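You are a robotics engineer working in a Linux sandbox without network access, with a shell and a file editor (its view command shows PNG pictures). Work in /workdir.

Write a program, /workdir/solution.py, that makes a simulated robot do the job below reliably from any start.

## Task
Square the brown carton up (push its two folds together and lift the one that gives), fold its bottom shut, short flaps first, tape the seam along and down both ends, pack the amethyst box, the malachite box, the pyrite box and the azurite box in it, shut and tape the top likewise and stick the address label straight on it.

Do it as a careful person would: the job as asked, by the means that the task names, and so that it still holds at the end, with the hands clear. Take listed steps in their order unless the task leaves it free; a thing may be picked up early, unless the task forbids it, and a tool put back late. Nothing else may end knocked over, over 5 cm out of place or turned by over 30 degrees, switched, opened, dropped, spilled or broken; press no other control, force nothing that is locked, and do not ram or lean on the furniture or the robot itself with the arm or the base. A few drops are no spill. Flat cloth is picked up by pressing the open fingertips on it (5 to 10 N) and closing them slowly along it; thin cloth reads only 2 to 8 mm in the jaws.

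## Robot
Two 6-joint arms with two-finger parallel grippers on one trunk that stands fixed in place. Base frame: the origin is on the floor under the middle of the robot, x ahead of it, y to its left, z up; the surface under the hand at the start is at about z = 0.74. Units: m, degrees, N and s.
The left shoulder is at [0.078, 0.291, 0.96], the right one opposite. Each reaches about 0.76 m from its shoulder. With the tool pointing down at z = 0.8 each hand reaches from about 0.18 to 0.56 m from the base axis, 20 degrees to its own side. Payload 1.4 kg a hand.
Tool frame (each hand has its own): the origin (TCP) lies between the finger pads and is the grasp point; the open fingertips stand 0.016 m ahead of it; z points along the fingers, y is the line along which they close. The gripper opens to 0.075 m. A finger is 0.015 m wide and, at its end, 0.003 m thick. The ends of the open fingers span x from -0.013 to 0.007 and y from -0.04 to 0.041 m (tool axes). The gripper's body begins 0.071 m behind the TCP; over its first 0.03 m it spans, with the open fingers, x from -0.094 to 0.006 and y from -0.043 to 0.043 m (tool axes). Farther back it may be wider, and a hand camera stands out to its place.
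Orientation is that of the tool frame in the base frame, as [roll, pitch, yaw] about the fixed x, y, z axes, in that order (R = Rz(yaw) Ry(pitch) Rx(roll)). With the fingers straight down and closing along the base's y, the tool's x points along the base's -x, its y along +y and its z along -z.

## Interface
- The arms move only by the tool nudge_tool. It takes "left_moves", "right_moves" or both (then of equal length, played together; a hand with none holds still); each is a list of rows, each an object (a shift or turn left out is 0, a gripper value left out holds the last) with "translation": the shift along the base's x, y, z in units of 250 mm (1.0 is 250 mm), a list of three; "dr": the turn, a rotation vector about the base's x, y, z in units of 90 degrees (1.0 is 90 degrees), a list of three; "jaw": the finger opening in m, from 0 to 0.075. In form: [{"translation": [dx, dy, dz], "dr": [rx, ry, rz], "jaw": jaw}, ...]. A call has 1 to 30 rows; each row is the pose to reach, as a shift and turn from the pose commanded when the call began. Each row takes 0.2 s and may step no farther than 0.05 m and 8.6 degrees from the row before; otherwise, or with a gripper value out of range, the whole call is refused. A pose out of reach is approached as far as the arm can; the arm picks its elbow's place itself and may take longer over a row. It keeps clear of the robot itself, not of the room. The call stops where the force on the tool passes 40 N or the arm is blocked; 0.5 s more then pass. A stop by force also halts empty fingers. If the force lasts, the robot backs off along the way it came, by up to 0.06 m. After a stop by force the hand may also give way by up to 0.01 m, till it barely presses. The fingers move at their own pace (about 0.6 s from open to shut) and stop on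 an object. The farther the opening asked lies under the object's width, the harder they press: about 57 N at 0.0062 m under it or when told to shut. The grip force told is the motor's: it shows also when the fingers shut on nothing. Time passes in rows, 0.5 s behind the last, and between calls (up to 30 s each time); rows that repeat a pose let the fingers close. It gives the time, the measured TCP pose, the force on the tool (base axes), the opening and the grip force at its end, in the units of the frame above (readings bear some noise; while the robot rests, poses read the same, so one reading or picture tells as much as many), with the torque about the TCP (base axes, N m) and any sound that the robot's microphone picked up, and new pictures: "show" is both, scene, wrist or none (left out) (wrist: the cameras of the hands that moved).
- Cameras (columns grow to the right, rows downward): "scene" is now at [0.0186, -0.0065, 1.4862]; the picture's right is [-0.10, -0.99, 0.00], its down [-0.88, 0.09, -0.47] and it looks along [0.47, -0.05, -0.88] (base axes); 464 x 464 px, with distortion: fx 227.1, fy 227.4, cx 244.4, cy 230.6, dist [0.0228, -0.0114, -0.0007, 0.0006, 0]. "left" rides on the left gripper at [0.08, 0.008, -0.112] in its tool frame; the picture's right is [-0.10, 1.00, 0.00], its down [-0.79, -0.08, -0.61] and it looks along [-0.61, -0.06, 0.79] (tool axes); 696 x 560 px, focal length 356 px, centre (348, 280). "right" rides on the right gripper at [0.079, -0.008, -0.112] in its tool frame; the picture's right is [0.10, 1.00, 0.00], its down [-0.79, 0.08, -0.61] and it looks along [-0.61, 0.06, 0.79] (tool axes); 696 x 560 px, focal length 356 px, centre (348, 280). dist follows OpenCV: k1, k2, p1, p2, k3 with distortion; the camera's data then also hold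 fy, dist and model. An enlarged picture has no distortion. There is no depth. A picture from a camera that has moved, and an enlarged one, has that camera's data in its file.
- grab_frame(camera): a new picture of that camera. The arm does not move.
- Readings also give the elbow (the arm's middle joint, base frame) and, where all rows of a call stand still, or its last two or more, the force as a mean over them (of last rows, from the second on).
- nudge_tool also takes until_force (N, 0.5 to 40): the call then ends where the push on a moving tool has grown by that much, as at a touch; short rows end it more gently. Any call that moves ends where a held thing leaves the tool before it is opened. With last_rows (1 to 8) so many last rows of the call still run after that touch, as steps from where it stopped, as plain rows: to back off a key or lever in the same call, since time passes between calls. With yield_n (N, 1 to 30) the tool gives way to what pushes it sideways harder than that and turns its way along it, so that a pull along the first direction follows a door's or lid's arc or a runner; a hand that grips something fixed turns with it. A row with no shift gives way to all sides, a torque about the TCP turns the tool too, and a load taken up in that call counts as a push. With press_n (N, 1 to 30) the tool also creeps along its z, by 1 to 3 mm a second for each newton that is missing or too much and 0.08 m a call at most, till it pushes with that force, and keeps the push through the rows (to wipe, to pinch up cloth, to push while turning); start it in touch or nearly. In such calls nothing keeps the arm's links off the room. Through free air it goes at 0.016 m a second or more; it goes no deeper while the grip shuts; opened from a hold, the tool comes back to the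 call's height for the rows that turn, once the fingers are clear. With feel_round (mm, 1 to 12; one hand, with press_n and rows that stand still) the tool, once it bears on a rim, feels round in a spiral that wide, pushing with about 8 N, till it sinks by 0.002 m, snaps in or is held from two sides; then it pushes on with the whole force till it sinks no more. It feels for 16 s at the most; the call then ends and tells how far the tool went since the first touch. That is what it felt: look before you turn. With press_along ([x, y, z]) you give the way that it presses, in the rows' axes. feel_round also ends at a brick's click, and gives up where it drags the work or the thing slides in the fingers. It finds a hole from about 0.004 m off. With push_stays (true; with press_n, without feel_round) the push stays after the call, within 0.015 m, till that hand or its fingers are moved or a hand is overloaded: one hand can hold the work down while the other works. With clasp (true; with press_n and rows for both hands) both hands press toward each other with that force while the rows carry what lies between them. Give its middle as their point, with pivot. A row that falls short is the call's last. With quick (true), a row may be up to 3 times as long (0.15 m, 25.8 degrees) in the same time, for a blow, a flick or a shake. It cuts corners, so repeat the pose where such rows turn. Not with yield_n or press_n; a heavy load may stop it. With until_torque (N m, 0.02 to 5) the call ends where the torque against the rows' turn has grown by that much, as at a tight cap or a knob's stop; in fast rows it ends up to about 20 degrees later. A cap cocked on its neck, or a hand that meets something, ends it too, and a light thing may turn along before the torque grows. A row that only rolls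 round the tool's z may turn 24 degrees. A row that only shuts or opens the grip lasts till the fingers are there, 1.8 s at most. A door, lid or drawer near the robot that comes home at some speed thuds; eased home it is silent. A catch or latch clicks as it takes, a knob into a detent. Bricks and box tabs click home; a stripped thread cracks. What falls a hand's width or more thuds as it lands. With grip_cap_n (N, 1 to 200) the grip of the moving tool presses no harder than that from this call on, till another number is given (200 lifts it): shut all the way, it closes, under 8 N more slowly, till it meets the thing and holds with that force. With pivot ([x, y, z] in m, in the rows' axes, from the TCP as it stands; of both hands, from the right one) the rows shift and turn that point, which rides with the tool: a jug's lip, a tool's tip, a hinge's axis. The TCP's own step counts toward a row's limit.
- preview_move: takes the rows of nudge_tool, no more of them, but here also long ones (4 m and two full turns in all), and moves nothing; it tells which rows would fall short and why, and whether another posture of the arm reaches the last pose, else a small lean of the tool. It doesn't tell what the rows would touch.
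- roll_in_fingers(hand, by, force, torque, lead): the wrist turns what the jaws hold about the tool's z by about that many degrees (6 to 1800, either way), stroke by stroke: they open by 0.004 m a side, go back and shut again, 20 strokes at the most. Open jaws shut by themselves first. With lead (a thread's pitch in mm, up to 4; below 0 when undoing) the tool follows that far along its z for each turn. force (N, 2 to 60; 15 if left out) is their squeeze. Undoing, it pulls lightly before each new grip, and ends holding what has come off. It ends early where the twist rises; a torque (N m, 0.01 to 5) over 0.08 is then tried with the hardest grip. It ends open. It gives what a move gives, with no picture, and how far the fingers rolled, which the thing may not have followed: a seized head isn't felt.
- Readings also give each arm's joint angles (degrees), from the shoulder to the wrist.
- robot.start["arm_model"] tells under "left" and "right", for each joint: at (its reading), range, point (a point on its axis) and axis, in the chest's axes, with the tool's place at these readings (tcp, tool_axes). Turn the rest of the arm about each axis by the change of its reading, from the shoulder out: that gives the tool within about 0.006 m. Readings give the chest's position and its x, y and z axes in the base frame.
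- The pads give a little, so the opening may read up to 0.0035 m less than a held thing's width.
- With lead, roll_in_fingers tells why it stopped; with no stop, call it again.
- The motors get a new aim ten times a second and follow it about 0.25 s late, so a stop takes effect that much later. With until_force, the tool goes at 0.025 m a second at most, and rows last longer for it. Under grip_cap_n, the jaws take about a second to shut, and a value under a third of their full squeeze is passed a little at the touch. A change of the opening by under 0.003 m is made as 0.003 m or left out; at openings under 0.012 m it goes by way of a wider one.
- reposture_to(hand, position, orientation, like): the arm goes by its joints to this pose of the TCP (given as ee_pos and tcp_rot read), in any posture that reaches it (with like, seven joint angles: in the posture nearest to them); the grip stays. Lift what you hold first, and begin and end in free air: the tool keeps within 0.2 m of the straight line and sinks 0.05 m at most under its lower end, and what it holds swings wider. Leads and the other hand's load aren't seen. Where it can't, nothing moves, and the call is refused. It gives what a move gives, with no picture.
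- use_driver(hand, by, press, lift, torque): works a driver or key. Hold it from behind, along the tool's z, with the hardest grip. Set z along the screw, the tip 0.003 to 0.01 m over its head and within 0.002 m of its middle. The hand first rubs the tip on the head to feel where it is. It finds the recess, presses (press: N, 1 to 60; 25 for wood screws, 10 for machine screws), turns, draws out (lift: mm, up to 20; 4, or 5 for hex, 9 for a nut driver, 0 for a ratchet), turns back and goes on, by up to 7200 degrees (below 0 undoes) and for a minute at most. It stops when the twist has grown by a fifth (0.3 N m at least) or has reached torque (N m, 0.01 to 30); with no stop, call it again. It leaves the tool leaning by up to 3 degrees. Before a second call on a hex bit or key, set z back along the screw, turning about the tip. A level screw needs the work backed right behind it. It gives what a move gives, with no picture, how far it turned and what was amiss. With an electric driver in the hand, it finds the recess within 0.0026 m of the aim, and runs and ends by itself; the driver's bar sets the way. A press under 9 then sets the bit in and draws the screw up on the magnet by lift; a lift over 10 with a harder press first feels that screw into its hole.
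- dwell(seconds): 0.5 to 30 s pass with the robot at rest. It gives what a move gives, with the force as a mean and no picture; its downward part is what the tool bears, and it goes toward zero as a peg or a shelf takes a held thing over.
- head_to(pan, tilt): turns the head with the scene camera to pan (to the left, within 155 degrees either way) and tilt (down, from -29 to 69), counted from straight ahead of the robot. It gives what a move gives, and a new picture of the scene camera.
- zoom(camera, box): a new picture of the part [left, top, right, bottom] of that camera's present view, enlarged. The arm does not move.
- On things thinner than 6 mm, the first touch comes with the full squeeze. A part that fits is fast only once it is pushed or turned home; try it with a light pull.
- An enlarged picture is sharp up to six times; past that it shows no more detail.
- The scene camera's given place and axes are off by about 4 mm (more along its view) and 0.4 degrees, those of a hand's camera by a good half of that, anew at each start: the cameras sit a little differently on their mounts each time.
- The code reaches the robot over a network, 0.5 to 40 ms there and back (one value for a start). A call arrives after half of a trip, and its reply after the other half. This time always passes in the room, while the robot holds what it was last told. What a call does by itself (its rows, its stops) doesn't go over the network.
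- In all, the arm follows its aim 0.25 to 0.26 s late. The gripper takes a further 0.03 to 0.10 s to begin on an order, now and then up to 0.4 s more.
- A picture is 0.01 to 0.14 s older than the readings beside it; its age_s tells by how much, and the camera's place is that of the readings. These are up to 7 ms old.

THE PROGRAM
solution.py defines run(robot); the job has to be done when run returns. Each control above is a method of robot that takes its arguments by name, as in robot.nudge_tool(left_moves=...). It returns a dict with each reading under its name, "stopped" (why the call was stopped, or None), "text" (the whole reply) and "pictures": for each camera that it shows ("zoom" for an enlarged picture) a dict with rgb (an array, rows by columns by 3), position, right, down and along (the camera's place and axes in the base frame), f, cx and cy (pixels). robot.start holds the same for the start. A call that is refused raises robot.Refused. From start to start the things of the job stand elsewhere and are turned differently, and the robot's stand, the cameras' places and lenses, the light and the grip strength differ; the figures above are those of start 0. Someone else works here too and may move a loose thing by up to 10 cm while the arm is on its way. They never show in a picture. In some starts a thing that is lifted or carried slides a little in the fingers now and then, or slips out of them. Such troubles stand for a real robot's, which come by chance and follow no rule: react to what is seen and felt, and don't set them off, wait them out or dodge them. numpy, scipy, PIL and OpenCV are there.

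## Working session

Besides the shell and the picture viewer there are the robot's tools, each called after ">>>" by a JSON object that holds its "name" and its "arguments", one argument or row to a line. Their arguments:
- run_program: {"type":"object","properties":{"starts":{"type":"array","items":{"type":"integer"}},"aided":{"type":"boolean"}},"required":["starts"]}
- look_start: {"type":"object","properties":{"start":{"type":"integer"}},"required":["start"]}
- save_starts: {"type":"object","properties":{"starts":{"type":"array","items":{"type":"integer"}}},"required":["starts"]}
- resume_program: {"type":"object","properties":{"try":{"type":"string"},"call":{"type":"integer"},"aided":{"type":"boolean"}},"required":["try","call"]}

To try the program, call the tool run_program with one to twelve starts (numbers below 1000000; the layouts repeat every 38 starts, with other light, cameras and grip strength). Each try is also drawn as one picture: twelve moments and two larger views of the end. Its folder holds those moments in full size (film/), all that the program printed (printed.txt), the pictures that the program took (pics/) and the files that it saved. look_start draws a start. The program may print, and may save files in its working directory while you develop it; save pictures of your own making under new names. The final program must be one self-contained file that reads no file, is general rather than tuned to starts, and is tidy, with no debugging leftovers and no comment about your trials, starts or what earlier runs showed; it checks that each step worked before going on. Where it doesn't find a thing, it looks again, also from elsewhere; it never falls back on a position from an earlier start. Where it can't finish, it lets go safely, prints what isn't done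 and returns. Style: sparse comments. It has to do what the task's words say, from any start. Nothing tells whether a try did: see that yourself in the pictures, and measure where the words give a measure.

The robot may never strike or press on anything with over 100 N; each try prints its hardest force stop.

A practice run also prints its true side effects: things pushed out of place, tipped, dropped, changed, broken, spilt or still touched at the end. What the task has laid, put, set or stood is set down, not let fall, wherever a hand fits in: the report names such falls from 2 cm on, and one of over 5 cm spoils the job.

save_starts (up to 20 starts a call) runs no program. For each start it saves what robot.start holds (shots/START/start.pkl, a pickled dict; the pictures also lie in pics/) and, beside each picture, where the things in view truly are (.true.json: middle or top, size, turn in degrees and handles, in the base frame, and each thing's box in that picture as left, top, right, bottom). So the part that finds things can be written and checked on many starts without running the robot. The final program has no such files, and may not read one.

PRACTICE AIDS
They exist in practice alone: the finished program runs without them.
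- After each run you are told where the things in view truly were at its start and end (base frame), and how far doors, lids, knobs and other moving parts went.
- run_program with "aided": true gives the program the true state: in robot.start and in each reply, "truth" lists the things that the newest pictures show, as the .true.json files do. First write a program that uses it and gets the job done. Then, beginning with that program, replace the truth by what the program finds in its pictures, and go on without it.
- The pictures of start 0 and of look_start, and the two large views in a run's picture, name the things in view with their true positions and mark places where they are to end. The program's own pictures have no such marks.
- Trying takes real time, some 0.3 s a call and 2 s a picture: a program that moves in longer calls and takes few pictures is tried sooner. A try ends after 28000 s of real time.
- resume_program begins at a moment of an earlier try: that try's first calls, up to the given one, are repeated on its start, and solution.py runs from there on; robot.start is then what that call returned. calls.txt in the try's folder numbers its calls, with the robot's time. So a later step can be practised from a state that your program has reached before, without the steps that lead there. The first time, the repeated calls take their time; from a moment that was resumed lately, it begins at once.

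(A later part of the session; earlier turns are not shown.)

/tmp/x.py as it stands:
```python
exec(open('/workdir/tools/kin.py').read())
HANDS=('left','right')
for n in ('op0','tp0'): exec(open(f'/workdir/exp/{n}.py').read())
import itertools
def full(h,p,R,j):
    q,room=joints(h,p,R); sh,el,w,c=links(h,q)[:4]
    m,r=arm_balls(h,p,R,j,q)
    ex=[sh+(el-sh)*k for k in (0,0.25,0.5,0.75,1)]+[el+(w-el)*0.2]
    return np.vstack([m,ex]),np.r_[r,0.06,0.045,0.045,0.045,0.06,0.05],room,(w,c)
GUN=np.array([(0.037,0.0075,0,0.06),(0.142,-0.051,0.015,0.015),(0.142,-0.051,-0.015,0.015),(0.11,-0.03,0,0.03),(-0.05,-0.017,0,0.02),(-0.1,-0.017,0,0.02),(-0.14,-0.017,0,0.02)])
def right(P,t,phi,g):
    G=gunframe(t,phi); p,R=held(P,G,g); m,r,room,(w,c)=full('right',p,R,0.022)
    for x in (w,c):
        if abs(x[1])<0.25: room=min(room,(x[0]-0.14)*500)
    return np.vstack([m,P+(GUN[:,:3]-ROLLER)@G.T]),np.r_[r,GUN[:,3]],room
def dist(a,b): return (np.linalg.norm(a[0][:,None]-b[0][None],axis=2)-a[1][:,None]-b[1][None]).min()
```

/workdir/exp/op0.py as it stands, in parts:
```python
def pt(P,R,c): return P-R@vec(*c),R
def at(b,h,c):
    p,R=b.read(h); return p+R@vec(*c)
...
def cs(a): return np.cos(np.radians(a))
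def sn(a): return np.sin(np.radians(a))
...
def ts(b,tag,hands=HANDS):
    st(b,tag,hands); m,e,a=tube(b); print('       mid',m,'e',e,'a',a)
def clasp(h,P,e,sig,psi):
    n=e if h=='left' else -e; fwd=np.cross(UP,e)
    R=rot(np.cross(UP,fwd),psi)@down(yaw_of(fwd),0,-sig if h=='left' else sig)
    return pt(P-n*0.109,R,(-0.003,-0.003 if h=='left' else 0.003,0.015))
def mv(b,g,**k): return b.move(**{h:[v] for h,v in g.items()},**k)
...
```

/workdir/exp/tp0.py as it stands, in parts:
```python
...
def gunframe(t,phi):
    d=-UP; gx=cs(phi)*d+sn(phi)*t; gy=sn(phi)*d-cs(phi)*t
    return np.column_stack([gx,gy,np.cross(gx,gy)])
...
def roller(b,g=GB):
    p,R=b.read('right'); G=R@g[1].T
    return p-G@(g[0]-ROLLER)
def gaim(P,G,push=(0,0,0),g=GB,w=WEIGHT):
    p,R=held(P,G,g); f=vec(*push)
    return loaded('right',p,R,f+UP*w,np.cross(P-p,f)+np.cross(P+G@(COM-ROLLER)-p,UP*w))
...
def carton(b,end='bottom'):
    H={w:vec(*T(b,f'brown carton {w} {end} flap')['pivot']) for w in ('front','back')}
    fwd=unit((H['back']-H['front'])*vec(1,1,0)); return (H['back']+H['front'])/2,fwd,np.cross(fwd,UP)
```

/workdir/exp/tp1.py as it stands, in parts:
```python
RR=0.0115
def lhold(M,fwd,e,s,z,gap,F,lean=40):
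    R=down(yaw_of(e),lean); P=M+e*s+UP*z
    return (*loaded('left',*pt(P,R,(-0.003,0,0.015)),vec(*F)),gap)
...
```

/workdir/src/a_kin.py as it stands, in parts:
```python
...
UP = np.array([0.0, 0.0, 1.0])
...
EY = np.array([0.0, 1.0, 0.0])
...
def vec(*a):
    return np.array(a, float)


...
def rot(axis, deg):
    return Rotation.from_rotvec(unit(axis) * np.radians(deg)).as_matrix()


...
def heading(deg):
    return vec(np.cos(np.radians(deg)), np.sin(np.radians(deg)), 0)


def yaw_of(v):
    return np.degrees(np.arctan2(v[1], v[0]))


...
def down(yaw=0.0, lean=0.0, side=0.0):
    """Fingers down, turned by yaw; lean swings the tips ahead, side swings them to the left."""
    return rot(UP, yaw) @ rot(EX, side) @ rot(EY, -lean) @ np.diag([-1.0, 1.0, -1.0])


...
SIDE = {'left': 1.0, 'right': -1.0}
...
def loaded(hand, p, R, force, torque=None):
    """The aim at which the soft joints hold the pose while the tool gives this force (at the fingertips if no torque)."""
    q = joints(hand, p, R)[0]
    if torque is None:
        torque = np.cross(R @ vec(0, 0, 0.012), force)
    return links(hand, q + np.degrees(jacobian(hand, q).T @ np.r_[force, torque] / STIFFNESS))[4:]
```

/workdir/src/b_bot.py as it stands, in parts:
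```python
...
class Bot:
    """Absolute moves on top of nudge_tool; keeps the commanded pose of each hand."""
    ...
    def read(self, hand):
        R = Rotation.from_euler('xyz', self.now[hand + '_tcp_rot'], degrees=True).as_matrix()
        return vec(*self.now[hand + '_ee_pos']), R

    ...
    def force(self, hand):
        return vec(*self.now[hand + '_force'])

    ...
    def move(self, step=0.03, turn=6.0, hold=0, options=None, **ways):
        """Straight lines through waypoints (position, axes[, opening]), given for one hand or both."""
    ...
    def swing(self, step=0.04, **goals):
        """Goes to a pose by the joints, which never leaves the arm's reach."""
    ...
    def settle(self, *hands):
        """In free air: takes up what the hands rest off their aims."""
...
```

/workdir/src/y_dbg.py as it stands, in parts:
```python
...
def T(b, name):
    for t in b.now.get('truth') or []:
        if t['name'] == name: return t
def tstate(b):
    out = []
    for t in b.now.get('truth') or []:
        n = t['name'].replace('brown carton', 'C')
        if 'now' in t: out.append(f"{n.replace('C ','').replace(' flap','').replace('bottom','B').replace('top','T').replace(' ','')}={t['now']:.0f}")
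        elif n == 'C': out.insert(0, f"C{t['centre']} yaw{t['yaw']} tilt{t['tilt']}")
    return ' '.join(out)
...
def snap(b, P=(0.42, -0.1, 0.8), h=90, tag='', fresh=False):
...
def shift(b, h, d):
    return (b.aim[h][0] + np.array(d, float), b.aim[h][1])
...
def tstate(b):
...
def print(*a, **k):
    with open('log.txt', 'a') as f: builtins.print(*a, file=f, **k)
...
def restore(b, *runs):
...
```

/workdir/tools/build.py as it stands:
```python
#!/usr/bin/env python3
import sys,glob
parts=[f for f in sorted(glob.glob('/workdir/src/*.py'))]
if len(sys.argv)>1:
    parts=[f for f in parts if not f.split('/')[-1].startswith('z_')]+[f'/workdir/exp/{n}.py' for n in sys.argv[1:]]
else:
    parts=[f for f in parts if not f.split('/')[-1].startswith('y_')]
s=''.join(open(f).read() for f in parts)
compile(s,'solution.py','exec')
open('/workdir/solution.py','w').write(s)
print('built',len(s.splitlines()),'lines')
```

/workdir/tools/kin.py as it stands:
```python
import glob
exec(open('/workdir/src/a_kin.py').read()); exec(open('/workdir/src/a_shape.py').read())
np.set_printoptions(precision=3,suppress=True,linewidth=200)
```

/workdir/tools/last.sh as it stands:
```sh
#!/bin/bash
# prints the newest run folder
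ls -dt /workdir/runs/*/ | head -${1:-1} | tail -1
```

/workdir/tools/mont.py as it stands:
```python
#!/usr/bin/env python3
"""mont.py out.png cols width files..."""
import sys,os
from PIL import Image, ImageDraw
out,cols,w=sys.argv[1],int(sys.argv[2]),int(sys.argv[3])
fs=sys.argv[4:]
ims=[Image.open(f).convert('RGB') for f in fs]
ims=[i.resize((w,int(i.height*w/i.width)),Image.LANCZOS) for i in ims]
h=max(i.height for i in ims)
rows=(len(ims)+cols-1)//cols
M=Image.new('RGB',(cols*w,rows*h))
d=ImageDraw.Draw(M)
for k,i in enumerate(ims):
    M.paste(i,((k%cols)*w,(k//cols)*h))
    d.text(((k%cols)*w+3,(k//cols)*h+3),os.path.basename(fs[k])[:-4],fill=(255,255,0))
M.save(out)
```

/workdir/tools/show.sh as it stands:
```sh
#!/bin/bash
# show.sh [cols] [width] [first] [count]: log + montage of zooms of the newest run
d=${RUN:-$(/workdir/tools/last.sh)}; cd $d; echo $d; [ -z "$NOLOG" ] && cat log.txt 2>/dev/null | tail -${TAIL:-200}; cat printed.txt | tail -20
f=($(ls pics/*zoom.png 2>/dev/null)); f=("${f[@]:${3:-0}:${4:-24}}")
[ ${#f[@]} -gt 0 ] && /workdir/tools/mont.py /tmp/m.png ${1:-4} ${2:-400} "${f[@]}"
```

View /tmp/m.png

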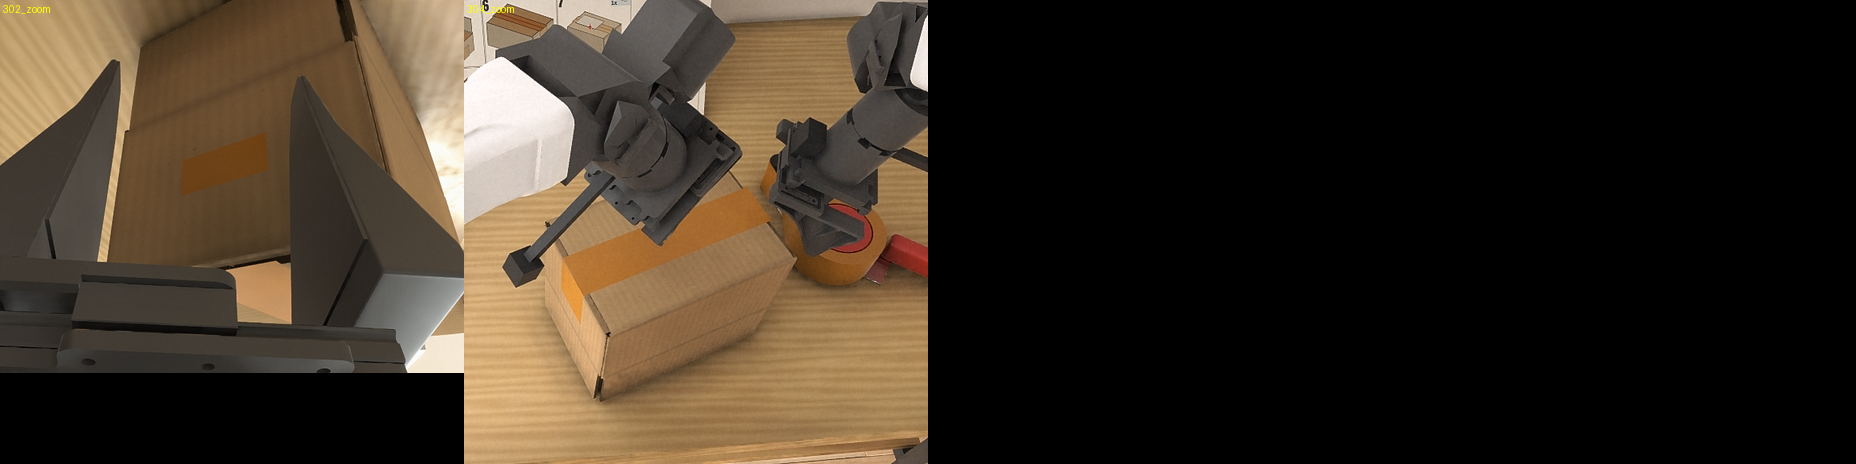

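```bash
cd /workdir && cat > exp/tp5.py <<'E'

def run(robot):
    b=Bot(robot); restore(b,'038_start4','039_start4'); C=(0.42,-0.16,0.9)
    M,fwd,e=carton(b); print(M,fwd); t=-e
    b.move(left=[lhold(M,fwd,e,-0.01,z,0.036,-UP*f) for z,f in ((0.004,8),(0.01,0),(0.04,0))],step=0.015)
    b.swing(left=(vec(0.36,0.3,1.0),down(-10,20)))
    top=0.004+RR+0.001
    b.move(right=[gaim(M+e*0.034+UP*(top+0.025),gunframe(t,5))])
    def dab(s,f,lat=0,yaw=0,roll=0):
        G=rot(UP,yaw)@rot(t,roll)@gunframe(t,5); P=M+e*s+fwd*lat+UP*(top+0.025*abs(sn(roll)))
        b.move(right=[gaim(P+UP*0.02,G)]); b.move(right=[gaim(P+UP*0.002,G),gaim(P,G,-UP*f)],step=0.008,hold=2)
        d=roller(b)-M; g=T(b,'red tape gun')
        print((s,f,lat,yaw,roll),'-> roller',np.round([d@e*1000,d@fwd*1000,d[2]*1000]),'F',np.round(b.force('right'),1),g and (g['yaw'],g['tilt']))
        b.move(right=[gaim(P+UP*0.002,G),gaim(P+UP*0.02,G)],step=0.015)
    for k in range(4):
        dab(-0.013,7,roll=(16,11,7,4)[k]); dab(-0.039,(1.5,2.5,3.5,5)[k]); dab(-0.065,7,lat=(0.024,0.018,0.013,0.009)[k]); dab(-0.092,7,yaw=(28,20,14,8)[k])
        b.move(right=[gaim(M+e*0.1+UP*0.06,gunframe(t,10))]); snap(b,C,50,str(k),True)
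E
tools/build.py op0 tp0 tp1 tp5
```

```text
built 448 lines
```

>>> {"name": "resume_program", "arguments": {
  "try": "039_start4",
  "call": 166,
  "aided": true
}}

```text
start 4: the program ran to its end; ended at 295 s after 63 calls; force stops 0; side effects: swap gun is still touched; picture: runs/043_start4/film.png
truly, at the start (base frame, m): brown carton middle [0.43, -0.035, 0.742], turned -90.0 degrees; amethyst box middle [0.335, 0.172, 0.757], turned -85.0 degrees; brown carton inside top [0.387, -0.035, 0.813], turned -90.0 degrees; malachite box middle [0.328, 0.37, 0.757], turned -53.0 degrees; pyrite box middle [0.577, 0.111, 0.757], turned 16.0 degrees; azurite box middle [0.462, 0.319, 0.757], turned -9.0 degrees; address label middle [0.56, 0.22, 0.815], turned -90.0 degrees; brown carton left bottom flap middle [0.35, 0.0, 0.748], turned to 0.0 degrees (shut 90.0, open 0.0); brown carton front bottom flap middle [0.346, -0.035, 0.742], turned to 0.0 degrees (shut 90.0, open 0.0); brown carton left wall middle [0.429, 0.0, 0.748], turned to 2.0 degrees (shut 90.0, open 0.0); brown carton back bottom flap middle [0.346, -0.175, 0.751], turned to 0.0 degrees (shut 90.0, open 0.0); brown carton back wall middle [0.43, -0.175, 0.751], turned to 178.0 degrees (shut 90.0, open 0.0); brown carton left top flap middle [0.509, 0.0, 0.748], turned to 0.0 degrees (shut 90.0, open 0.0); brown carton front top flap middle [0.513, -0.035, 0.742], turned to 0.0 degrees (shut 90.0, open 0.0); label feeder middle [0.586, 0.22, 0.777], turned -90.0 degrees; brown carton back top flap middle [0.513, -0.175, 0.751], turned to 0.0 degrees (shut 90.0, open 0.0)
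truly, at the end (base frame, m): brown carton middle [0.344, -0.162, 0.859], turned -92.0 degrees; amethyst box middle [0.335, 0.172, 0.757], turned -85.0 degrees; brown carton inside top [0.416, -0.164, 0.901], turned -92.0 degrees; malachite box middle [0.328, 0.37, 0.757], turned -53.0 degrees; pyrite box middle [0.577, 0.111, 0.757], turned 16.0 degrees; azurite box middle [0.462, 0.319, 0.757], turned -9.0 degrees; address label middle [0.56, 0.22, 0.815], turned -90.0 degrees; red tape gun middle [0.407, -0.34, 1.086], turned 90.0 degrees; brown carton right bottom flap middle [0.413, -0.236, 0.903], turned to 90.6 degrees (shut 90.0, open 0.0); brown carton right wall middle [0.412, -0.272, 0.859], turned to 89.5 degrees (shut 90.0, open 0.0); brown carton back bottom flap middle [0.452, -0.166, 0.907], turned to 90.3 degrees (shut 90.0, open 0.0); brown carton front bottom flap middle [0.38, -0.163, 0.907], turned to 90.4 degrees (shut 90.0, open 0.0); label feeder middle [0.586, 0.22, 0.777], turned -90.0 degrees; brown carton back wall middle [0.488, -0.168, 0.859], turned to 90.5 degrees (shut 90.0, open 0.0); brown carton left bottom flap middle [0.418, -0.094, 0.903], turned to 90.7 degrees (shut 90.0, open 0.0); brown carton right top flap middle [0.412, -0.272, 0.779], turned to -0.0 degrees (shut 90.0, open 0.0)
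truly, parts that move: brown carton left bottom flap turns from 90 (shut) to 0 (open) degrees: 0 at the start, 0 to 90.8 on the way, 90.7 at the end; brown carton front bottom flap turns from 90 (shut) to 0 (open) degrees: 0 at the start, 0 to 90.4 on the way, 90.4 at the end; brown carton left wall turns from 90 (shut) to 0 (open) degrees: 2 at the start, 2 to 89.5 on the way, 89.5 at the end; brown carton back bottom flap turns from 90 (shut) to 0 (open) degrees: 0 at the start, 0 to 90.4 on the way, 90.3 at the end; brown carton back wall turns from 90 (shut) to 0 (open) degrees: 178 at the start, 90.5 to 178 on the way, 90.5 at the end; brown carton left top flap turns from 90 (shut) to 0 (open) degrees: 0 at the start, 0 to 0.7 on the way, 0.7 at the end; brown carton front top flap turns from 90 (shut) to 0 (open) degrees: 0 at the start, 0 to 0.6 on the way, 0.6 at the end; brown carton back top flap turns from 90 (shut) to 0 (open) degrees: 0 at the start, 0 to 0 on the way, 0 at the end
```

```bash
cd /workdir && tools/show.sh 4 464 -4 | grep -v "^   \|^\[[0-3]\]"
```

```text
/workdir/runs/043_start4/
[ 0.4155 -0.165   0.907 ] [ 0.9991 -0.0419  0.    ]
(-0.013, 7, 0, 0, 16) -> roller [-13.  -1.  21.] F [ 0.1 -0.1  4.3] (163.0, 74)
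(-0.039, 1.5, 0, 0, 0) -> roller [-45.   5.  22.] F [ 1.   0.7 -1.2] (75.0, 91)
(-0.065, 7, 0.024, 0, 0) -> roller [-68.  26.  19.] F [ 0.3 -0.1  4.7] (75.0, 91)
(-0.092, 7, 0, 28, 0) -> roller [-95.  -1.  19.] F [-0.7 -0.1  3.1] (108.0, 91)
(-0.013, 7, 0, 0, 11) -> roller [-17.   1.  20.] F [0.2 0.5 4.5] (155.0, 79)
(-0.039, 2.5, 0, 0, 0) -> roller [-44.   5.  21.] F [0.8 0.7 0. ] (75.0, 91)
(-0.065, 7, 0.018, 0, 0) -> roller [-68.  20.  19.] F [ 0.6 -0.7  5.4] (78.0, 91)
(-0.092, 7, 0, 20, 0) -> roller [-96.   1.  20.] F [-0.6  0.   2.7] (99.0, 91)
(-0.013, 7, 0, 0, 7) -> roller [-14.  -0.  20.] F [-0.9 -1.5  3.8] (147.0, 83)
(-0.039, 3.5, 0, 0, 0) -> roller [-44.   5.  21.] F [0.9 0.3 1.2] (78.0, 91)
(-0.065, 7, 0.013, 0, 0) -> roller [-69.  14.  19.] F [ 0.1 -0.1  4.6] (80.0, 91)
(-0.092, 7, 0, 14, 0) -> roller [-97.   1.  20.] F [-1.7  1.2  3.5] (95.0, 91)
(-0.013, 7, 0, 0, 4) -> roller [-16.   1.  20.] F [-0.5 -0.5  4.9] (125.0, 87)
(-0.039, 5, 0, 0, 0) -> roller [-43.   3.  20.] F [-1.1  0.1  2.6] (79.0, 91)
(-0.065, 7, 0.009, 0, 0) -> roller [-69.  11.  19.] F [-0.4 -0.1  3.7] (78.0, 91)
(-0.092, 7, 0, 8, 0) -> roller [-96.   2.  20.] F [1.6 1.4 3.8] (90.0, 90)
```

View /tmp/m.png

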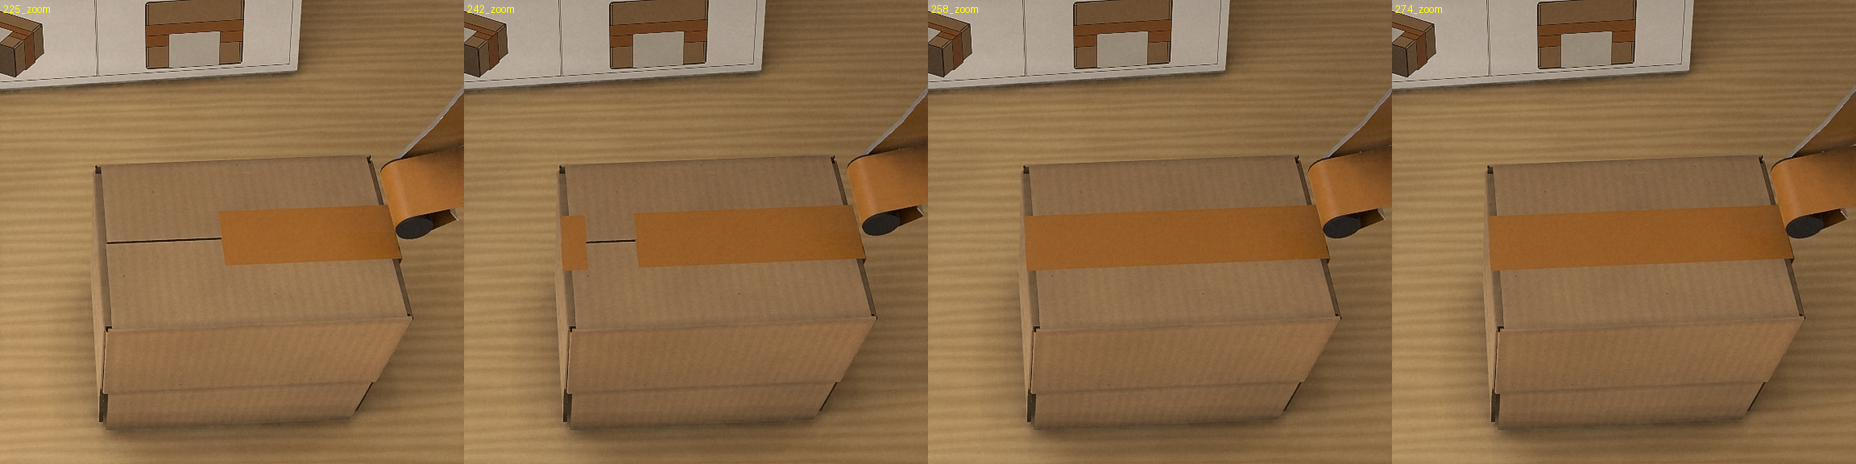

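```bash
cd /workdir && cat exp/cl2.py; cat > exp/hf1.py <<'E'

def run(robot):
    b=Bot(robot); restore(b,'041_start4','042_start4'); C=(0.42,-0.16,0.85)
    M,fwd,e=carton(b); fwd,e=-fwd,-e; print(M,fwd)
    b.move(right=[shift(b,'right',UP*0.1+e*0.03)],left=[shift(b,'left',UP*0.03-e*0.1)])
    P=vec(M[0],M[1],0.803)-fwd*0.015
    def g(P,e,psi,f,out=0):
        r={}
        for h in HANDS:
            n=e if h=='left' else -e
            p,R=clasp(h,P,e,35,psi); r[h]=(*loaded(h,p-n*out,R,n*f),0)
        return r
    b.swing(**g(P+UP*0.14,e,-40,0,0.03)); mv(b,g(P,e,-40,0,0.02)); b.settle(*HANDS)
    mv(b,g(P,e,-40,0),step=0.01); mv(b,g(P,e,-40,3.5),step=0.01); ts(b,'clasp')
    W=vec(0.40,-0.14,0.895); e2=-EY
    mv(b,g(P+UP*0.09,e,-40,3.5),step=0.015); ts(b,'lift')
    mv(b,g(W,e2,-40,3.5),step=0.015); ts(b,'mid')
    for psi in (-25,-10,0):
        mv(b,g(W,e2,psi,3.5),hold=3); ts(b,str(psi)); snap(b,C,70,'',True)
    mv(b,g(W-UP*0.045,e2,0,3.5),step=0.01); ts(b,'down')
    mv(b,g(W-UP*0.045,e2,0,0,0.02),step=0.01); ts(b,'open'); b.move(**{h:[shift(b,h,UP*0.08+EY*SIDE[h]*0.06)] for h in HANDS}); snap(b,C,70,'',True)
E
cat > /tmp/c.py <<'E'
exec(open('/tmp/x.py').read())
for P,e,psi in ((vec(0.40,-0.17,0.943),-heading(109),-40),(vec(0.40,-0.17,0.803),-heading(109),-40),(vec(0.40,-0.14,0.895),-EY,-40),(vec(0.40,-0.14,0.895),-EY,0),(vec(0.40,-0.14,0.895),-EY,10)):
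    print([(round(f[2]),f[3][0]) for f in [full(h,*clasp(h,P,e,35,psi),0) for h in HANDS]])
E
python3 /tmp/c.py; tools/build.py op0 tp0 hf1; tail -1 runs/042_start4/calls.txt
```

```text
def run(robot):
    b=Bot(robot); restore(b,'028_start4','030_start4')
    m,e,a=tube(b); e=heading(yaw_of(e)); fwd=np.cross(UP,e); C=(0.42,-0.15,0.88)
    P=m-fwd*0.033; sig=35
    def both(P,psi,f,off=0): return {h:loaded(h,*clasp(h,P-(e if h=='left' else -e)*off,e,sig,psi),(e if h=='left' else -e)*f+UP*0.35*(f>1)) for h in HANDS}
    g=both(P+UP*0.1,-35,0,0.04); b.swing(**{h:(*g[h],0) for h in g})
    mv(b,both(P,-35,0,0.015)); b.settle(*HANDS); st(b,'pre')
    mv(b,both(P,-35,3.5),step=0.01); st(b,'clasp')
    P=P+fwd*0.03
    for z,psi in ((0.06,-35),(0.11,-25),(0.11,-5),(0.078,-5)):
        mv(b,both(P+UP*z,psi,3.5),step=0.015,turn=5); print(z,psi,tube(b),th(b))
    mv(b,both(P+UP*z,psi,0,0.03),step=0.01); snap(b,C,70,'free',True)
    H={h:vec(*T(b,f'brown carton {h} bottom flap')['pivot']) for h in HANDS}; e=unit(H['right']-H['left']); fwd=np.cross(UP,e); n={'left':e,'right':-e}
    sh=lambda a:{h:fold_pose(H[h]-fwd*0.02,n[h],a,down(yaw_of(fwd),8,-15*SIDE[h]),h=h) for h in HANDS}
    g=sh(-25); b.move(**{h:[(b.aim[h][0]+UP*0.04,b.aim[h][1]),g[h]] for h in g}); b.settle(*HANDS)
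    for a in (0,20,40,60,80,100,120,140):
        mv(b,sh(a),step=0.01); st(b,f'{a}')
        if a in (60,140): snap(b,C,70,'',True)
    b.move(**{h:[shift(b,h,UP*0.04),shift(b,h,UP*0.11-n[h]*0.06)] for h in HANDS},step=0.01); snap(b,C,70,'free',True)
[(60, array([0.238, 0.058, 1.131])), (35, array([ 0.398, -0.391,  1.155]))]
[(47, array([0.238, 0.058, 0.991])), (38, array([ 0.398, -0.391,  1.015]))]
[(53, array([0.292, 0.112, 1.081])), (42, array([ 0.298, -0.348,  1.096]))]
[(46, array([0.42 , 0.088, 1.112])), (23, array([ 0.448, -0.356,  1.115]))]
[(33, array([0.454, 0.082, 1.105])), (11, array([ 0.485, -0.358,  1.104]))]
built 446 lines
253 323.3 s zoom
```

>>> {"name": "resume_program", "arguments": {
  "try": "042_start4",
  "call": 253,
  "aided": true
}}

```text
start 4: the program ran to its end; ended at 344 s after 22 calls; force stops 0; side effects: none; picture: runs/044_start4/film.png
truly, at the start (base frame, m): brown carton middle [0.43, -0.035, 0.742], turned -90.0 degrees; amethyst box middle [0.335, 0.172, 0.757], turned -85.0 degrees; brown carton inside top [0.387, -0.035, 0.813], turned -90.0 degrees; malachite box middle [0.328, 0.37, 0.757], turned -53.0 degrees; pyrite box middle [0.577, 0.111, 0.757], turned 16.0 degrees; azurite box middle [0.462, 0.319, 0.757], turned -9.0 degrees; address label middle [0.56, 0.22, 0.815], turned -90.0 degrees; brown carton left bottom flap middle [0.35, 0.0, 0.748], turned to 0.0 degrees (shut 90.0, open 0.0); brown carton front bottom flap middle [0.346, -0.035, 0.742], turned to 0.0 degrees (shut 90.0, open 0.0); brown carton left wall middle [0.429, 0.0, 0.748], turned to 2.0 degrees (shut 90.0, open 0.0); brown carton back bottom flap middle [0.346, -0.175, 0.751], turned to 0.0 degrees (shut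 90.0, open 0.0); brown carton back wall middle [0.43, -0.175, 0.751], turned to 178.0 degrees (shut 90.0, open 0.0); brown carton left top flap middle [0.509, 0.0, 0.748], turned to 0.0 degrees (shut 90.0, open 0.0); brown carton front top flap middle [0.513, -0.035, 0.742], turned to 0.0 degrees (shut 90.0, open 0.0); label feeder middle [0.586, 0.22, 0.777], turned -90.0 degrees; brown carton back top flap middle [0.513, -0.175, 0.751], turned to 0.0 degrees (shut 90.0, open 0.0)
truly, at the end (base frame, m): brown carton middle [0.319, -0.139, 0.79], turned 89.0 degrees; amethyst box middle [0.335, 0.172, 0.757], turned -85.0 degrees; malachite box middle [0.328, 0.37, 0.757], turned -53.0 degrees; pyrite box middle [0.577, 0.111, 0.757], turned 16.0 degrees; azurite box middle [0.462, 0.319, 0.757], turned -9.0 degrees; address label middle [0.56, 0.22, 0.815], turned -90.0 degrees; brown carton right top flap middle [0.392, -0.033, 0.87], turned to 1.4 degrees (shut 90.0, open 0.0); brown carton left top flap middle [0.39, -0.245, 0.87], turned to 1.5 degrees (shut 90.0, open 0.0); brown carton right wall middle [0.392, -0.032, 0.79], turned to 89.5 degrees (shut 90.0, open 0.0); brown carton left wall middle [0.39, -0.246, 0.79], turned to 89.5 degrees (shut 90.0, open 0.0); red tape gun middle [0.478, -0.448, 0.769], turned 53.0 degrees; brown carton back top flap middle [0.462, -0.139, 0.874], turned to 0.8 degrees (shut 90.0, open 0.0); brown carton front top flap middle [0.319, -0.139, 0.874], turned to 0.6 degrees (shut 90.0, open 0.0); brown carton right bottom flap middle [0.392, -0.068, 0.746], turned to 90.0 degrees (shut 90.0, open 0.0); brown carton left bottom flap middle [0.39, -0.21, 0.746], turned to 90.0 degrees (shut 90.0, open 0.0); brown carton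 back wall middle [0.463, -0.139, 0.79], turned to 90.5 degrees (shut 90.0, open 0.0)
truly, parts that move: brown carton left bottom flap turns from 90 (shut) to 0 (open) degrees: 0 at the start, 0 to 90.6 on the way, 90 at the end; brown carton front bottom flap turns from 90 (shut) to 0 (open) degrees: 0 at the start, 0 to 90.3 on the way, 90.3 at the end; brown carton left wall turns from 90 (shut) to 0 (open) degrees: 2 at the start, 2 to 89.5 on the way, 89.5 at the end; brown carton back bottom flap turns from 90 (shut) to 0 (open) degrees: 0 at the start, 0 to 90.4 on the way, 90.3 at the end; brown carton back wall turns from 90 (shut) to 0 (open) degrees: 178 at the start, 90.5 to 178 on the way, 90.5 at the end; brown carton left top flap turns from 90 (shut) to 0 (open) degrees: 0 at the start, 0 to 7 on the way, 1.5 at the end; brown carton front top flap turns from 90 (shut) to 0 (open) degrees: 0 at the start, 0 to 0.6 on the way, 0.6 at the end; brown carton back top flap turns from 90 (shut) to 0 (open) degrees: 0 at the start, 0 to 0.9 on the way, 0.8 at the end
```

```bash
cd /workdir && tools/show.sh 4 464 -4
```

```text
/workdir/runs/044_start4/
[ 0.4155 -0.167   0.907 ] [ 0.9422  0.335  -0.    ]
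[clasp] t=331.2 |l tip[366 -69 802] e[-4 19 -18] a5 F[-1 2 1] w0 |r tip[435 -273 797] e[7 -12 -6] a3 F[-0 -3 0] w0 
      C[0.483, -0.142, 0.859] y110 t90 W 90/90/90 B(l/r/f/b) 91/90/?/90 T(l/r/f/b) ?/1/1/1
       mid [ 0.415  -0.1655  0.859 ] e [-0.33  0.94 -0.  ] a [ 0.  0. -1.]
[lift] t=333.2 |l tip[365 -67 884] e[-4 18 -24] a5 F[0 2 -2] w0 |r tip[433 -272 883] e[3 -10 -11] a3 F[1 -3 -2] w0 
      C[0.306, -0.199, 0.841] y108 t112 W 90/90/90 B(l/r/f/b) 90/90/90/? T(l/r/f/b) ?/2/1/1
       mid [ 0.369  -0.1775  0.8145] e [-0.31  0.95  0.02] a [0.3621 0.0905 0.9278]
[mid] t=334.5 |l tip[397 -31 887] e[-2 14 -18] a4 F[-0 3 -1] w0 |r tip[397 -245 889] e[2 -8 -7] a2 F[2 -4 -1] w0 
      C[0.325, -0.137, 0.805] y90 t84 W 90/90/90 B(l/r/f/b) 90/90/90/90 T(l/r/f/b) ?/4/1/1
       mid [ 0.3965 -0.1365  0.812 ] e [-0.    1.    0.02] a [-0.1017 -0.0113  0.9947]
[-25] t=336.3 |l tip[399 -32 893] e[-1 13 -11] a3 F[-1 3 -1] w0 |r tip[396 -246 890] e[0 -8 -7] a2 F[-1 -1 -0] w0 
      C[0.315, -0.136, 0.818] y89 t92 W 90/90/90 B(l/r/f/b) 90/90/90/90 T(l/r/f/b) ?/4/1/1
       mid [ 0.387  -0.1365  0.816 ] e [0.01 1.   0.03] a [ 0.0341 -0.0341  0.9988]
[] t=336.3 |l tip[399 -32 893] e[-1 13 -11] a3 F[-1 3 -1] w0 |r tip[396 -246 890] e[0 -8 -7] a2 F[-1 -1 -0] w0 
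      C[0.315, -0.136, 0.818] y89 t92 W 90/90/90 B(l/r/f/b) 90/90/90/90 T(l/r/f/b) 4/4/1/1
[-10] t=338.1 |l tip[398 -33 892] e[-2 11 -10] a2 F[-2 2 -1] w0 |r tip[396 -245 891] e[-1 -7 -7] a2 F[-1 -2 -1] w0 
      C[0.319, -0.139, 0.79] y90 t90 W 90/90/90 B(l/r/f/b) 90/90/90/90 T(l/r/f/b) 3/3/1/1
       mid [ 0.391 -0.139  0.79 ] e [ 0.01  1.   -0.  ] a [0. 0. 1.]
[] t=338.1 |l tip[398 -33 892] e[-2 11 -10] a2 F[-2 2 -1] w0 |r tip[396 -245 891] e[-1 -7 -7] a2 F[-1 -2 -1] w0 
      C[0.319, -0.139, 0.79] y90 t90 W 90/90/90 B(l/r/f/b) 90/90/?/90 T(l/r/f/b) 3/3/1/1
[0] t=339.8 |l tip[399 -36 896] e[-1 7 -5] a2 F[-2 2 0] w0 |r tip[396 -243 893] e[-2 -5 -5] a1 F[-1 -1 0] w0 
      C[0.319, -0.139, 0.79] y90 t90 W 90/90/90 B(l/r/f/b) 90/90/?/90 T(l/r/f/b) 5/6/1/1
       mid [ 0.391  -0.1395  0.79  ] e [ 0.01  1.   -0.  ] a [0. 0. 1.]
[] t=339.8 |l tip[399 -36 896] e[-1 7 -5] a2 F[-2 2 0] w0 |r tip[396 -243 893] e[-2 -5 -5] a1 F[-1 -1 0] w0 
      C[0.319, -0.139, 0.79] y90 t90 W 90/90/90 B(l/r/f/b) 90/90/?/90 T(l/r/f/b) 5/6/1/1
[down] t=341.4 |l tip[400 -32 854] e[-1 11 -2] a2 F[1 3 1] w0 |r tip[399 -245 852] e[1 -8 -1] a2 F[0 -3 2] w0 
      C[0.319, -0.139, 0.79] y89 t90 W 90/90/90 B(l/r/f/b) 90/90/?/90 T(l/r/f/b) 7/6/1/1
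       mid [ 0.391 -0.139  0.79 ] e [ 0.01  1.   -0.  ] a [0. 0. 1.]
[open] t=342.8 |l tip[399 -8 843] e[-1 1 -5] a0 F[1 -1 0] w0 |r tip[398 -268 844] e[-2 3 -3] a0 F[4 -1 -0] w0 
      C[0.319, -0.139, 0.79] y89 t90 W 90/90/90 B(l/r/f/b) 90/90/?/90 T(l/r/f/b) 2/1/1/1
       mid [ 0.391 -0.139  0.79 ] e [ 0.01  1.   -0.  ] a [0. 0. 1.]
[] t=344.1 |l tip[399 55 918] e[-0 4 -9] a1 F[-2 0 -1] w0 |r tip[398 -330 924] e[-3 0 -3] a1 F[-4 3 -1] w0 
      C[0.319, -0.139, 0.79] y89 t90 W 90/90/90 B(l/r/f/b) 90/90/?/? T(l/r/f/b) 2/1/1/1
```

View /tmp/m.png

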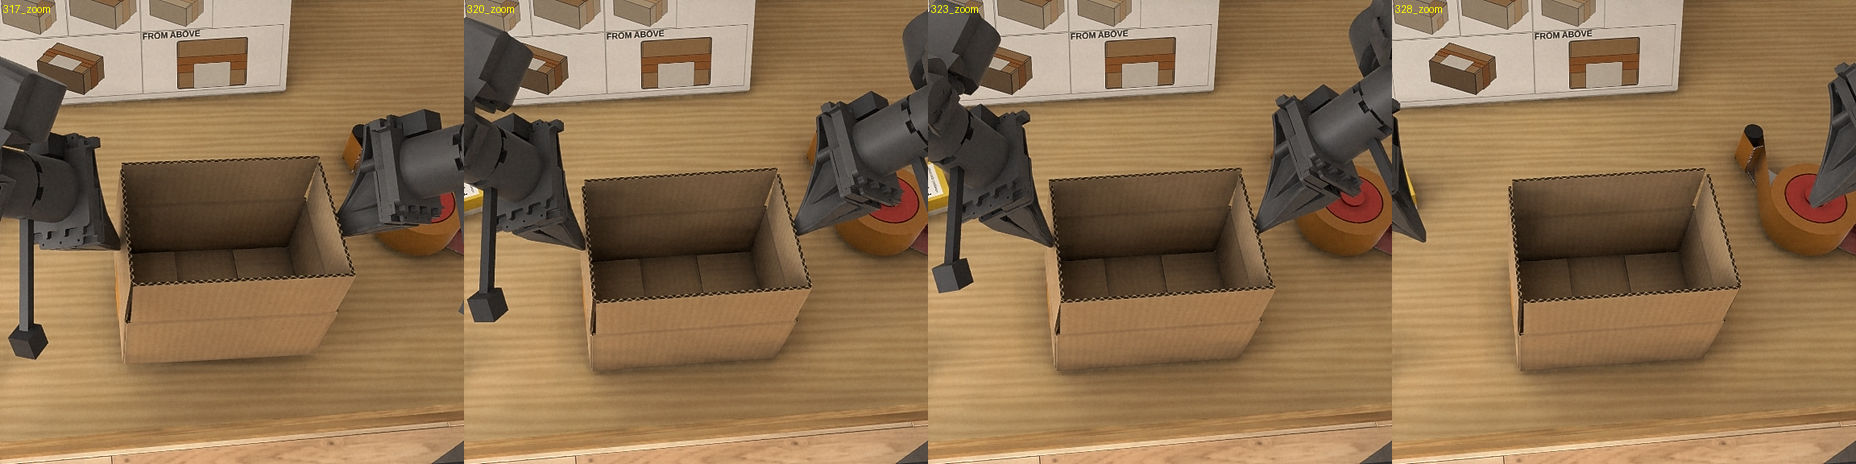

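```bash
cd /workdir && cat exp/fl2.py | head -30; cat > exp/fl5.py <<'E'

cc=(-0.003,0,0.013)
def longs(M,fwd,e,a):
    r=np.interp(a,[50,90],[0.057,0.05]); out={}
    for h,s,R in (('left',1,down(yaw_of(fwd),12,-33)),('right',-1,down(yaw_of(fwd),10,33))):
        n=fwd*s; w=np.interp(a,[0,90],[0.010,0.006])
        P=M-n*0.072-e*s*np.interp(a,[50,85],[0,0.012])+n*(r*sn(a)-w*cs(a))+UP*(r*cs(a)+w*sn(a))
        out[h]=(P,R,n*cs(a)-UP*sn(a))
    return out
def shorts(M,fwd,e,a):
    r=np.interp(a,[90,110],[0.056,0.048]); out={}
    for h,s in (('left',1),('right',-1)):
        n=e*s; w=0.007; R=down(yaw_of(fwd),12,-s*np.interp(a,[30,110],[24,5]))
        P=M-UP*0.004-n*0.106-fwd*0.025+n*(r*sn(a)-w*cs(a))+UP*(r*cs(a)+w*sn(a))
        out[h]=(P,R,n*cs(a)-UP*sn(a))
    return out
def aims(g,f): return {h:loaded(h,*pt(P,R,cc),d*f[h]) for h,(P,R,d) in g.items()}
def track(b,fn,plan,back,cap=12):
    f=dict(left=0,right=0)
    g=aims(fn(-20),f); b.swing(**{h:(p+UP*0.04,R,0) for h,(p,R) in g.items()}); mv(b,g); b.settle(*HANDS)
    for a,f0 in plan:
        g=fn(a); f={h:max(f[h],f0) for h in f}
        for k in range(2):
            mv(b,aims(g,f),step=0.012)
            err={h:(P-at(b,h,cc))@d for h,(P,R,d) in g.items()}
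            print(a,*[f'{h[0]} f{f[h]:.1f} lag{err[h]*1000:.0f}' for h in f],tstate(b)[:42],tstate(b).split('T(l/r/f/b)')[1])
            if a>0: f={h:np.clip(f[h]+100*err[h],0,cap) for h in f}
            if max(err.values())<0.008: break
    snap(b,(0.4,-0.14,0.85),70,'',True)
    for a,k in back: mv(b,aims(fn(a),{h:f[h]*k for h in f}),step=0.012); print(a,tstate(b).split('T(l/r/f/b)')[1])
E
cat > exp/fl6.py <<'E'

def run(robot):
    b=Bot(robot); restore(b,'044_start4'); M=vec(0.391,-0.139,0.839); fwd=heading(-1); e=np.cross(fwd,UP)
    track(b,lambda a:shorts(M,fwd,e,a),((-5,0),(5,2),(20,3.5),(40,4),(60,4),(80,4),(100,4),(118,4),(135,4)),((115,0.5),(95,0.2),(70,0),(40,0)))
    b.move(**{h:[shift(b,h,UP*0.06)] for h in HANDS}); b.robot.dwell(seconds=3); snap(b,(0.4,-0.14,0.85),70,'',True)
    track(b,lambda a:longs(M,fwd,e,a),((-5,0),(3,2),(12,4),(24,5),(36,6),(48,6),(60,6),(75,6),(90,6)),((80,0.7),(65,0.4),(50,0),(25,0)))
    b.move(left=[shift(b,'left',UP*0.05-e*0.08)],right=[shift(b,'right',UP*0.05+e*0.08)]); snap(b,(0.4,-0.14,0.85),70,'',True)
E
tools/build.py op0 tp0 fl5 fl6; tail -1 runs/044_start4/calls.txt
```

```text
def run(robot):
    b=Bot(robot); restore(b,'028_start4','030_start4','035_start4'); C=(0.42,-0.15,0.88)
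    H={h:vec(*T(b,f'brown carton {h} bottom flap')['pivot']) for h in HANDS}; e=unit(H['right']-H['left']); fwd=np.cross(UP,e); n={'left':e,'right':-e}
    cc=(-0.003,0,0.013)
    def P(h,a,r): return H[h]-fwd*0.025+n[h]*(r*sn(a)-0.006*cs(a))+UP*(r*cs(a)+0.006*sn(a))
    def sh(a,f,r=0.056):
        return {h:loaded(h,*pt(P(h,a,r),down(yaw_of(fwd),8,-np.interp(a,[90,140],[22,0])*SIDE[h]),cc),(n[h]*cs(a)-UP*sn(a))*f) for h in HANDS}
    def log(tag):
        s=''
        for h in HANDS:
            d=at(b,h,cc)-H[h]; s+=f' {h[0]} in {d@n[h]*1000:.0f} up {d[2]*1000:.0f} F({b.force(h)@n[h]:.0f},{b.force(h)[2]:.0f})'
        print(tag,s,tstate(b)[:75])
    g=sh(-20,0); b.move(**{h:[(b.aim[h][0]+UP*0.04,b.aim[h][1]),g[h]] for h in g}); b.settle(*HANDS)
    for a,f in ((0,1),(2,2),(5,3),(12,4),(25,4),(40,4),(60,4),(80,4),(100,4),(120,4),(135,4),(150,4),(160,5)):
        mv(b,sh(a,f,np.interp(a,[110,150],[0.056,0.045])),step=0.01); log(f'{a} {f}')
    snap(b,C,70,'',True)
    for k in range(2):
        for a,f in ((130,0),(110,0),(90,0),(70,0),(50,0),(100,2),(130,3),(155,4)):
            mv(b,sh(a,f,0.047),step=0.01); log(f'{a} {f}')
    for a,f in ((130,0),(100,0),(70,0),(40,0)): mv(b,sh(a,f,0.047),step=0.01); log(f'{a} {f}')
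    b.move(**{h:[shift(b,h,UP*0.04),shift(b,h,UP*0.06-n[h]*0.06)] for h in HANDS},step=0.01); snap(b,C,70,'free',True)
built 462 lines
275 344.2 s zoom
```

>>> {"name": "resume_program", "arguments": {
  "try": "044_start4",
  "call": 275,
  "aided": true
}}

```text
start 4: the program ran to its end; ended at 389 s after 48 calls; force stops 0; side effects: none; picture: runs/045_start4/film.png
truly, at the start (base frame, m): brown carton middle [0.43, -0.035, 0.742], turned -90.0 degrees; amethyst box middle [0.335, 0.172, 0.757], turned -85.0 degrees; brown carton inside top [0.387, -0.035, 0.813], turned -90.0 degrees; malachite box middle [0.328, 0.37, 0.757], turned -53.0 degrees; pyrite box middle [0.577, 0.111, 0.757], turned 16.0 degrees; azurite box middle [0.462, 0.319, 0.757], turned -9.0 degrees; address label middle [0.56, 0.22, 0.815], turned -90.0 degrees; brown carton left bottom flap middle [0.35, 0.0, 0.748], turned to 0.0 degrees (shut 90.0, open 0.0); brown carton front bottom flap middle [0.346, -0.035, 0.742], turned to 0.0 degrees (shut 90.0, open 0.0); brown carton left wall middle [0.429, 0.0, 0.748], turned to 2.0 degrees (shut 90.0, open 0.0); brown carton back bottom flap middle [0.346, -0.175, 0.751], turned to 0.0 degrees (shut 90.0, open 0.0); brown carton back wall middle [0.43, -0.175, 0.751], turned to 178.0 degrees (shut 90.0, open 0.0); brown carton left top flap middle [0.509, 0.0, 0.748], turned to 0.0 degrees (shut 90.0, open 0.0); brown carton front top flap middle [0.513, -0.035, 0.742], turned to 0.0 degrees (shut 90.0, open 0.0); label feeder middle [0.586, 0.22, 0.777], turned -90.0 degrees; brown carton back top flap middle [0.513, -0.175, 0.751], turned to 0.0 degrees (shut 90.0, open 0.0)
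truly, at the end (base frame, m): brown carton middle [0.34, -0.084, 0.79], turned 44.0 degrees; amethyst box middle [0.335, 0.172, 0.757], turned -85.0 degrees; malachite box middle [0.328, 0.37, 0.757], turned -53.0 degrees; pyrite box middle [0.577, 0.111, 0.757], turned 16.0 degrees; azurite box middle [0.462, 0.319, 0.757], turned -9.0 degrees; address label middle [0.56, 0.22, 0.815], turned -90.0 degrees; brown carton front top flap middle [0.341, -0.085, 0.874], turned to 1.4 degrees (shut 90.0, open 0.0); brown carton back top flap middle [0.439, -0.188, 0.874], turned to 1.3 degrees (shut 90.0, open 0.0); brown carton left top flap middle [0.337, -0.187, 0.845], turned to 72.6 degrees (shut 90.0, open 0.0); brown carton right top flap middle [0.442, -0.086, 0.843], turned to 74.9 degrees (shut 90.0, open 0.0); brown carton back wall middle [0.44, -0.188, 0.79], turned to 90.1 degrees (shut 90.0, open 0.0); brown carton left wall middle [0.313, -0.21, 0.79], turned to 89.9 degrees (shut 90.0, open 0.0); brown carton right wall middle [0.467, -0.062, 0.79], turned to 89.9 degrees (shut 90.0, open 0.0); brown carton front bottom flap middle [0.365, -0.11, 0.742], turned to 90.2 degrees (shut 90.0, open 0.0); brown carton back bottom flap middle [0.415, -0.162, 0.742], turned to 90.2 degrees (shut 90.0, open 0.0); brown carton right bottom flap middle [0.441, -0.087, 0.746], turned to 89.9 degrees (shut 90.0, open 0.0)
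truly, parts that move: brown carton left bottom flap turns from 90 (shut) to 0 (open) degrees: 0 at the start, 0 to 90.6 on the way, 89.9 at the end; brown carton front bottom flap turns from 90 (shut) to 0 (open) degrees: 0 at the start, 0 to 90.3 on the way, 90.2 at the end; brown carton left wall turns from 90 (shut) to 0 (open) degrees: 2 at the start, 2 to 89.9 on the way, 89.9 at the end; brown carton back bottom flap turns from 90 (shut) to 0 (open) degrees: 0 at the start, 0 to 90.3 on the way, 90.2 at the end; brown carton back wall turns from 90 (shut) to 0 (open) degrees: 178 at the start, 90.1 to 178 on the way, 90.1 at the end; brown carton left top flap turns from 90 (shut) to 0 (open) degrees: 0 at the start, 0 to 139.6 on the way, 72.6 at the end; brown carton front top flap turns from 90 (shut) to 0 (open) degrees: 0 at the start, 0 to 12.9 on the way, 1.4 at the end; brown carton back top flap turns from 90 (shut) to 0 (open) degrees: 0 at the start, 0 to 12.7 on the way, 1.3 at the end
```

```bash
cd /workdir && tools/show.sh 4 464 -4
```

```text
/workdir/runs/045_start4/
-5 l f0.0 lag2 r f0.0 lag1 C[0.319, -0.139, 0.79] y89 t90 W 90/90/90   2/1/1/1
5 l f2.0 lag-1 r f2.0 lag-2 C[0.318, -0.138, 0.79] y89 t90 W 90/90/90   5/5/1/1
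20 l f3.5 lag3 r f3.5 lag2 C[0.319, -0.138, 0.79] y90 t90 W 90/90/90   15/16/1/1
40 l f4.0 lag1 r f4.0 lag1 C[0.319, -0.138, 0.79] y90 t90 W 90/90/90   36/39/1/1
60 l f4.1 lag-1 r f4.1 lag-0 C[0.319, -0.138, 0.79] y90 t90 W 90/90/90   58/61/1/1
80 l f4.1 lag-3 r f4.1 lag-2 C[0.319, -0.138, 0.79] y90 t90 W 90/90/90   81/84/1/1
100 l f4.0 lag-4 r f4.0 lag-3 C[0.319, -0.138, 0.79] y90 t90 W 90/90/90   104/105/1/1
118 l f4.0 lag-4 r f4.0 lag-4 C[0.319, -0.138, 0.79] y90 t90 W 90/90/90   122/120/1/1
135 l f4.0 lag-12 r f4.0 lag-5 C[0.319, -0.138, 0.79] y90 t90 W 90/90/90   140/145/1/1
[] t=355.1 |l tip[367 -61 796] e[6 -16 8] a5 F[3 -4 3] w0 |r tip[364 -210 801] e[7 11 4] a3 F[-0 2 3] w0 
      C[0.319, -0.138, 0.79] y90 t90 W 90/90/90 B(l/r/f/b) 90/?/90/90 T(l/r/f/b) 140/145/1/1
115  123/119/1/1
95  102/105/1/1
70  78/78/1/1
40  73/75/1/1
[] t=360.7 |l tip[368 -62 932] e[1 2 -7] a1 F[-1 0 -2] w0 |r tip[365 -213 933] e[-1 0 -6] a1 F[-2 -0 -2] w0 
      C[0.319, -0.138, 0.79] y90 t90 W 90/90/90 B(l/r/f/b) 90/?/90/90 T(l/r/f/b) 73/75/1/1
-5 l f0.0 lag3 r f0.0 lag0 C[0.319, -0.138, 0.79] y89 t90 W 90/90/90   73/75/1/1
3 l f2.0 lag2 r f2.0 lag-3 C[0.318, -0.136, 0.79] y88 t90 W 90/90/90   73/75/7/8
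12 l f4.0 lag6 r f4.0 lag1 C[0.319, -0.135, 0.79] y86 t90 W 90/90/90   73/75/9/10
24 l f5.0 lag15 r f5.0 lag13 C[0.32, -0.134, 0.79] y85 t90 W 90/90/90 B  73/75/9/11
24 l f6.5 lag14 r f6.3 lag12 C[0.32, -0.134, 0.79] y85 t90 W 90/90/90 B  73/75/10/11
36 l f7.9 lag22 r f7.5 lag23 C[0.321, -0.135, 0.79] y84 t90 W 90/90/90   73/76/10/11
36 l f10.1 lag22 r f9.7 lag22 C[0.321, -0.135, 0.79] y84 t90 W 90/90/90   73/76/10/11
48 l f12.0 lag29 r f11.9 lag27 C[0.321, -0.135, 0.79] y84 t90 W 90/90/90   74/76/10/11
48 l f12.0 lag29 r f12.0 lag27 C[0.321, -0.135, 0.79] y84 t90 W 90/90/90   74/76/11/12
60 l f12.0 lag37 r f12.0 lag34 C[0.321, -0.135, 0.79] y84 t90 W 90/90/90   74/76/11/12
60 l f12.0 lag36 r f12.0 lag33 C[0.321, -0.135, 0.79] y84 t90 W 90/90/90   74/76/11/12
75 l f12.0 lag41 r f12.0 lag33 C[0.322, -0.135, 0.79] y84 t90 W 90/90/90   75/76/12/12
75 l f12.0 lag41 r f12.0 lag33 C[0.322, -0.135, 0.79] y84 t90 W 90/90/90   75/76/12/12
90 l f12.0 lag40 r f12.0 lag29 C[0.322, -0.135, 0.79] y84 t90 W 90/90/90   75/76/12/12
90 l f12.0 lag39 r f12.0 lag26 C[0.322, -0.135, 0.79] y84 t90 W 90/90/90   76/76/12/12
[] t=382.0 |l tip[318 -132 882] e[-20 -50 104] a17 F[-12 7 28] w0 |r tip[474 -153 869] e[79 18 60] a20 F[9 0 14] w0 
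      C[0.322, -0.135, 0.79] y84 t90 W 90/90/90 B(l/r/f/b) 90/?/90/90 T(l/r/f/b) 76/76/12/12
80  76/76/13/12
65  76/76/13/13
50  76/76/13/13
25  76/76/12/10
[] t=388.7 |l tip[339 -60 937] e[2 -0 -5] a0 F[2 -3 -0] w0 |r tip[443 -215 936] e[-3 3 -6] a1 F[-2 -0 -1] w0 
      C[0.34, -0.084, 0.79] y44 t90 W 90/?/90 B(l/r/f/b) 90/90/90/90 T(l/r/f/b) 73/75/1/1
```

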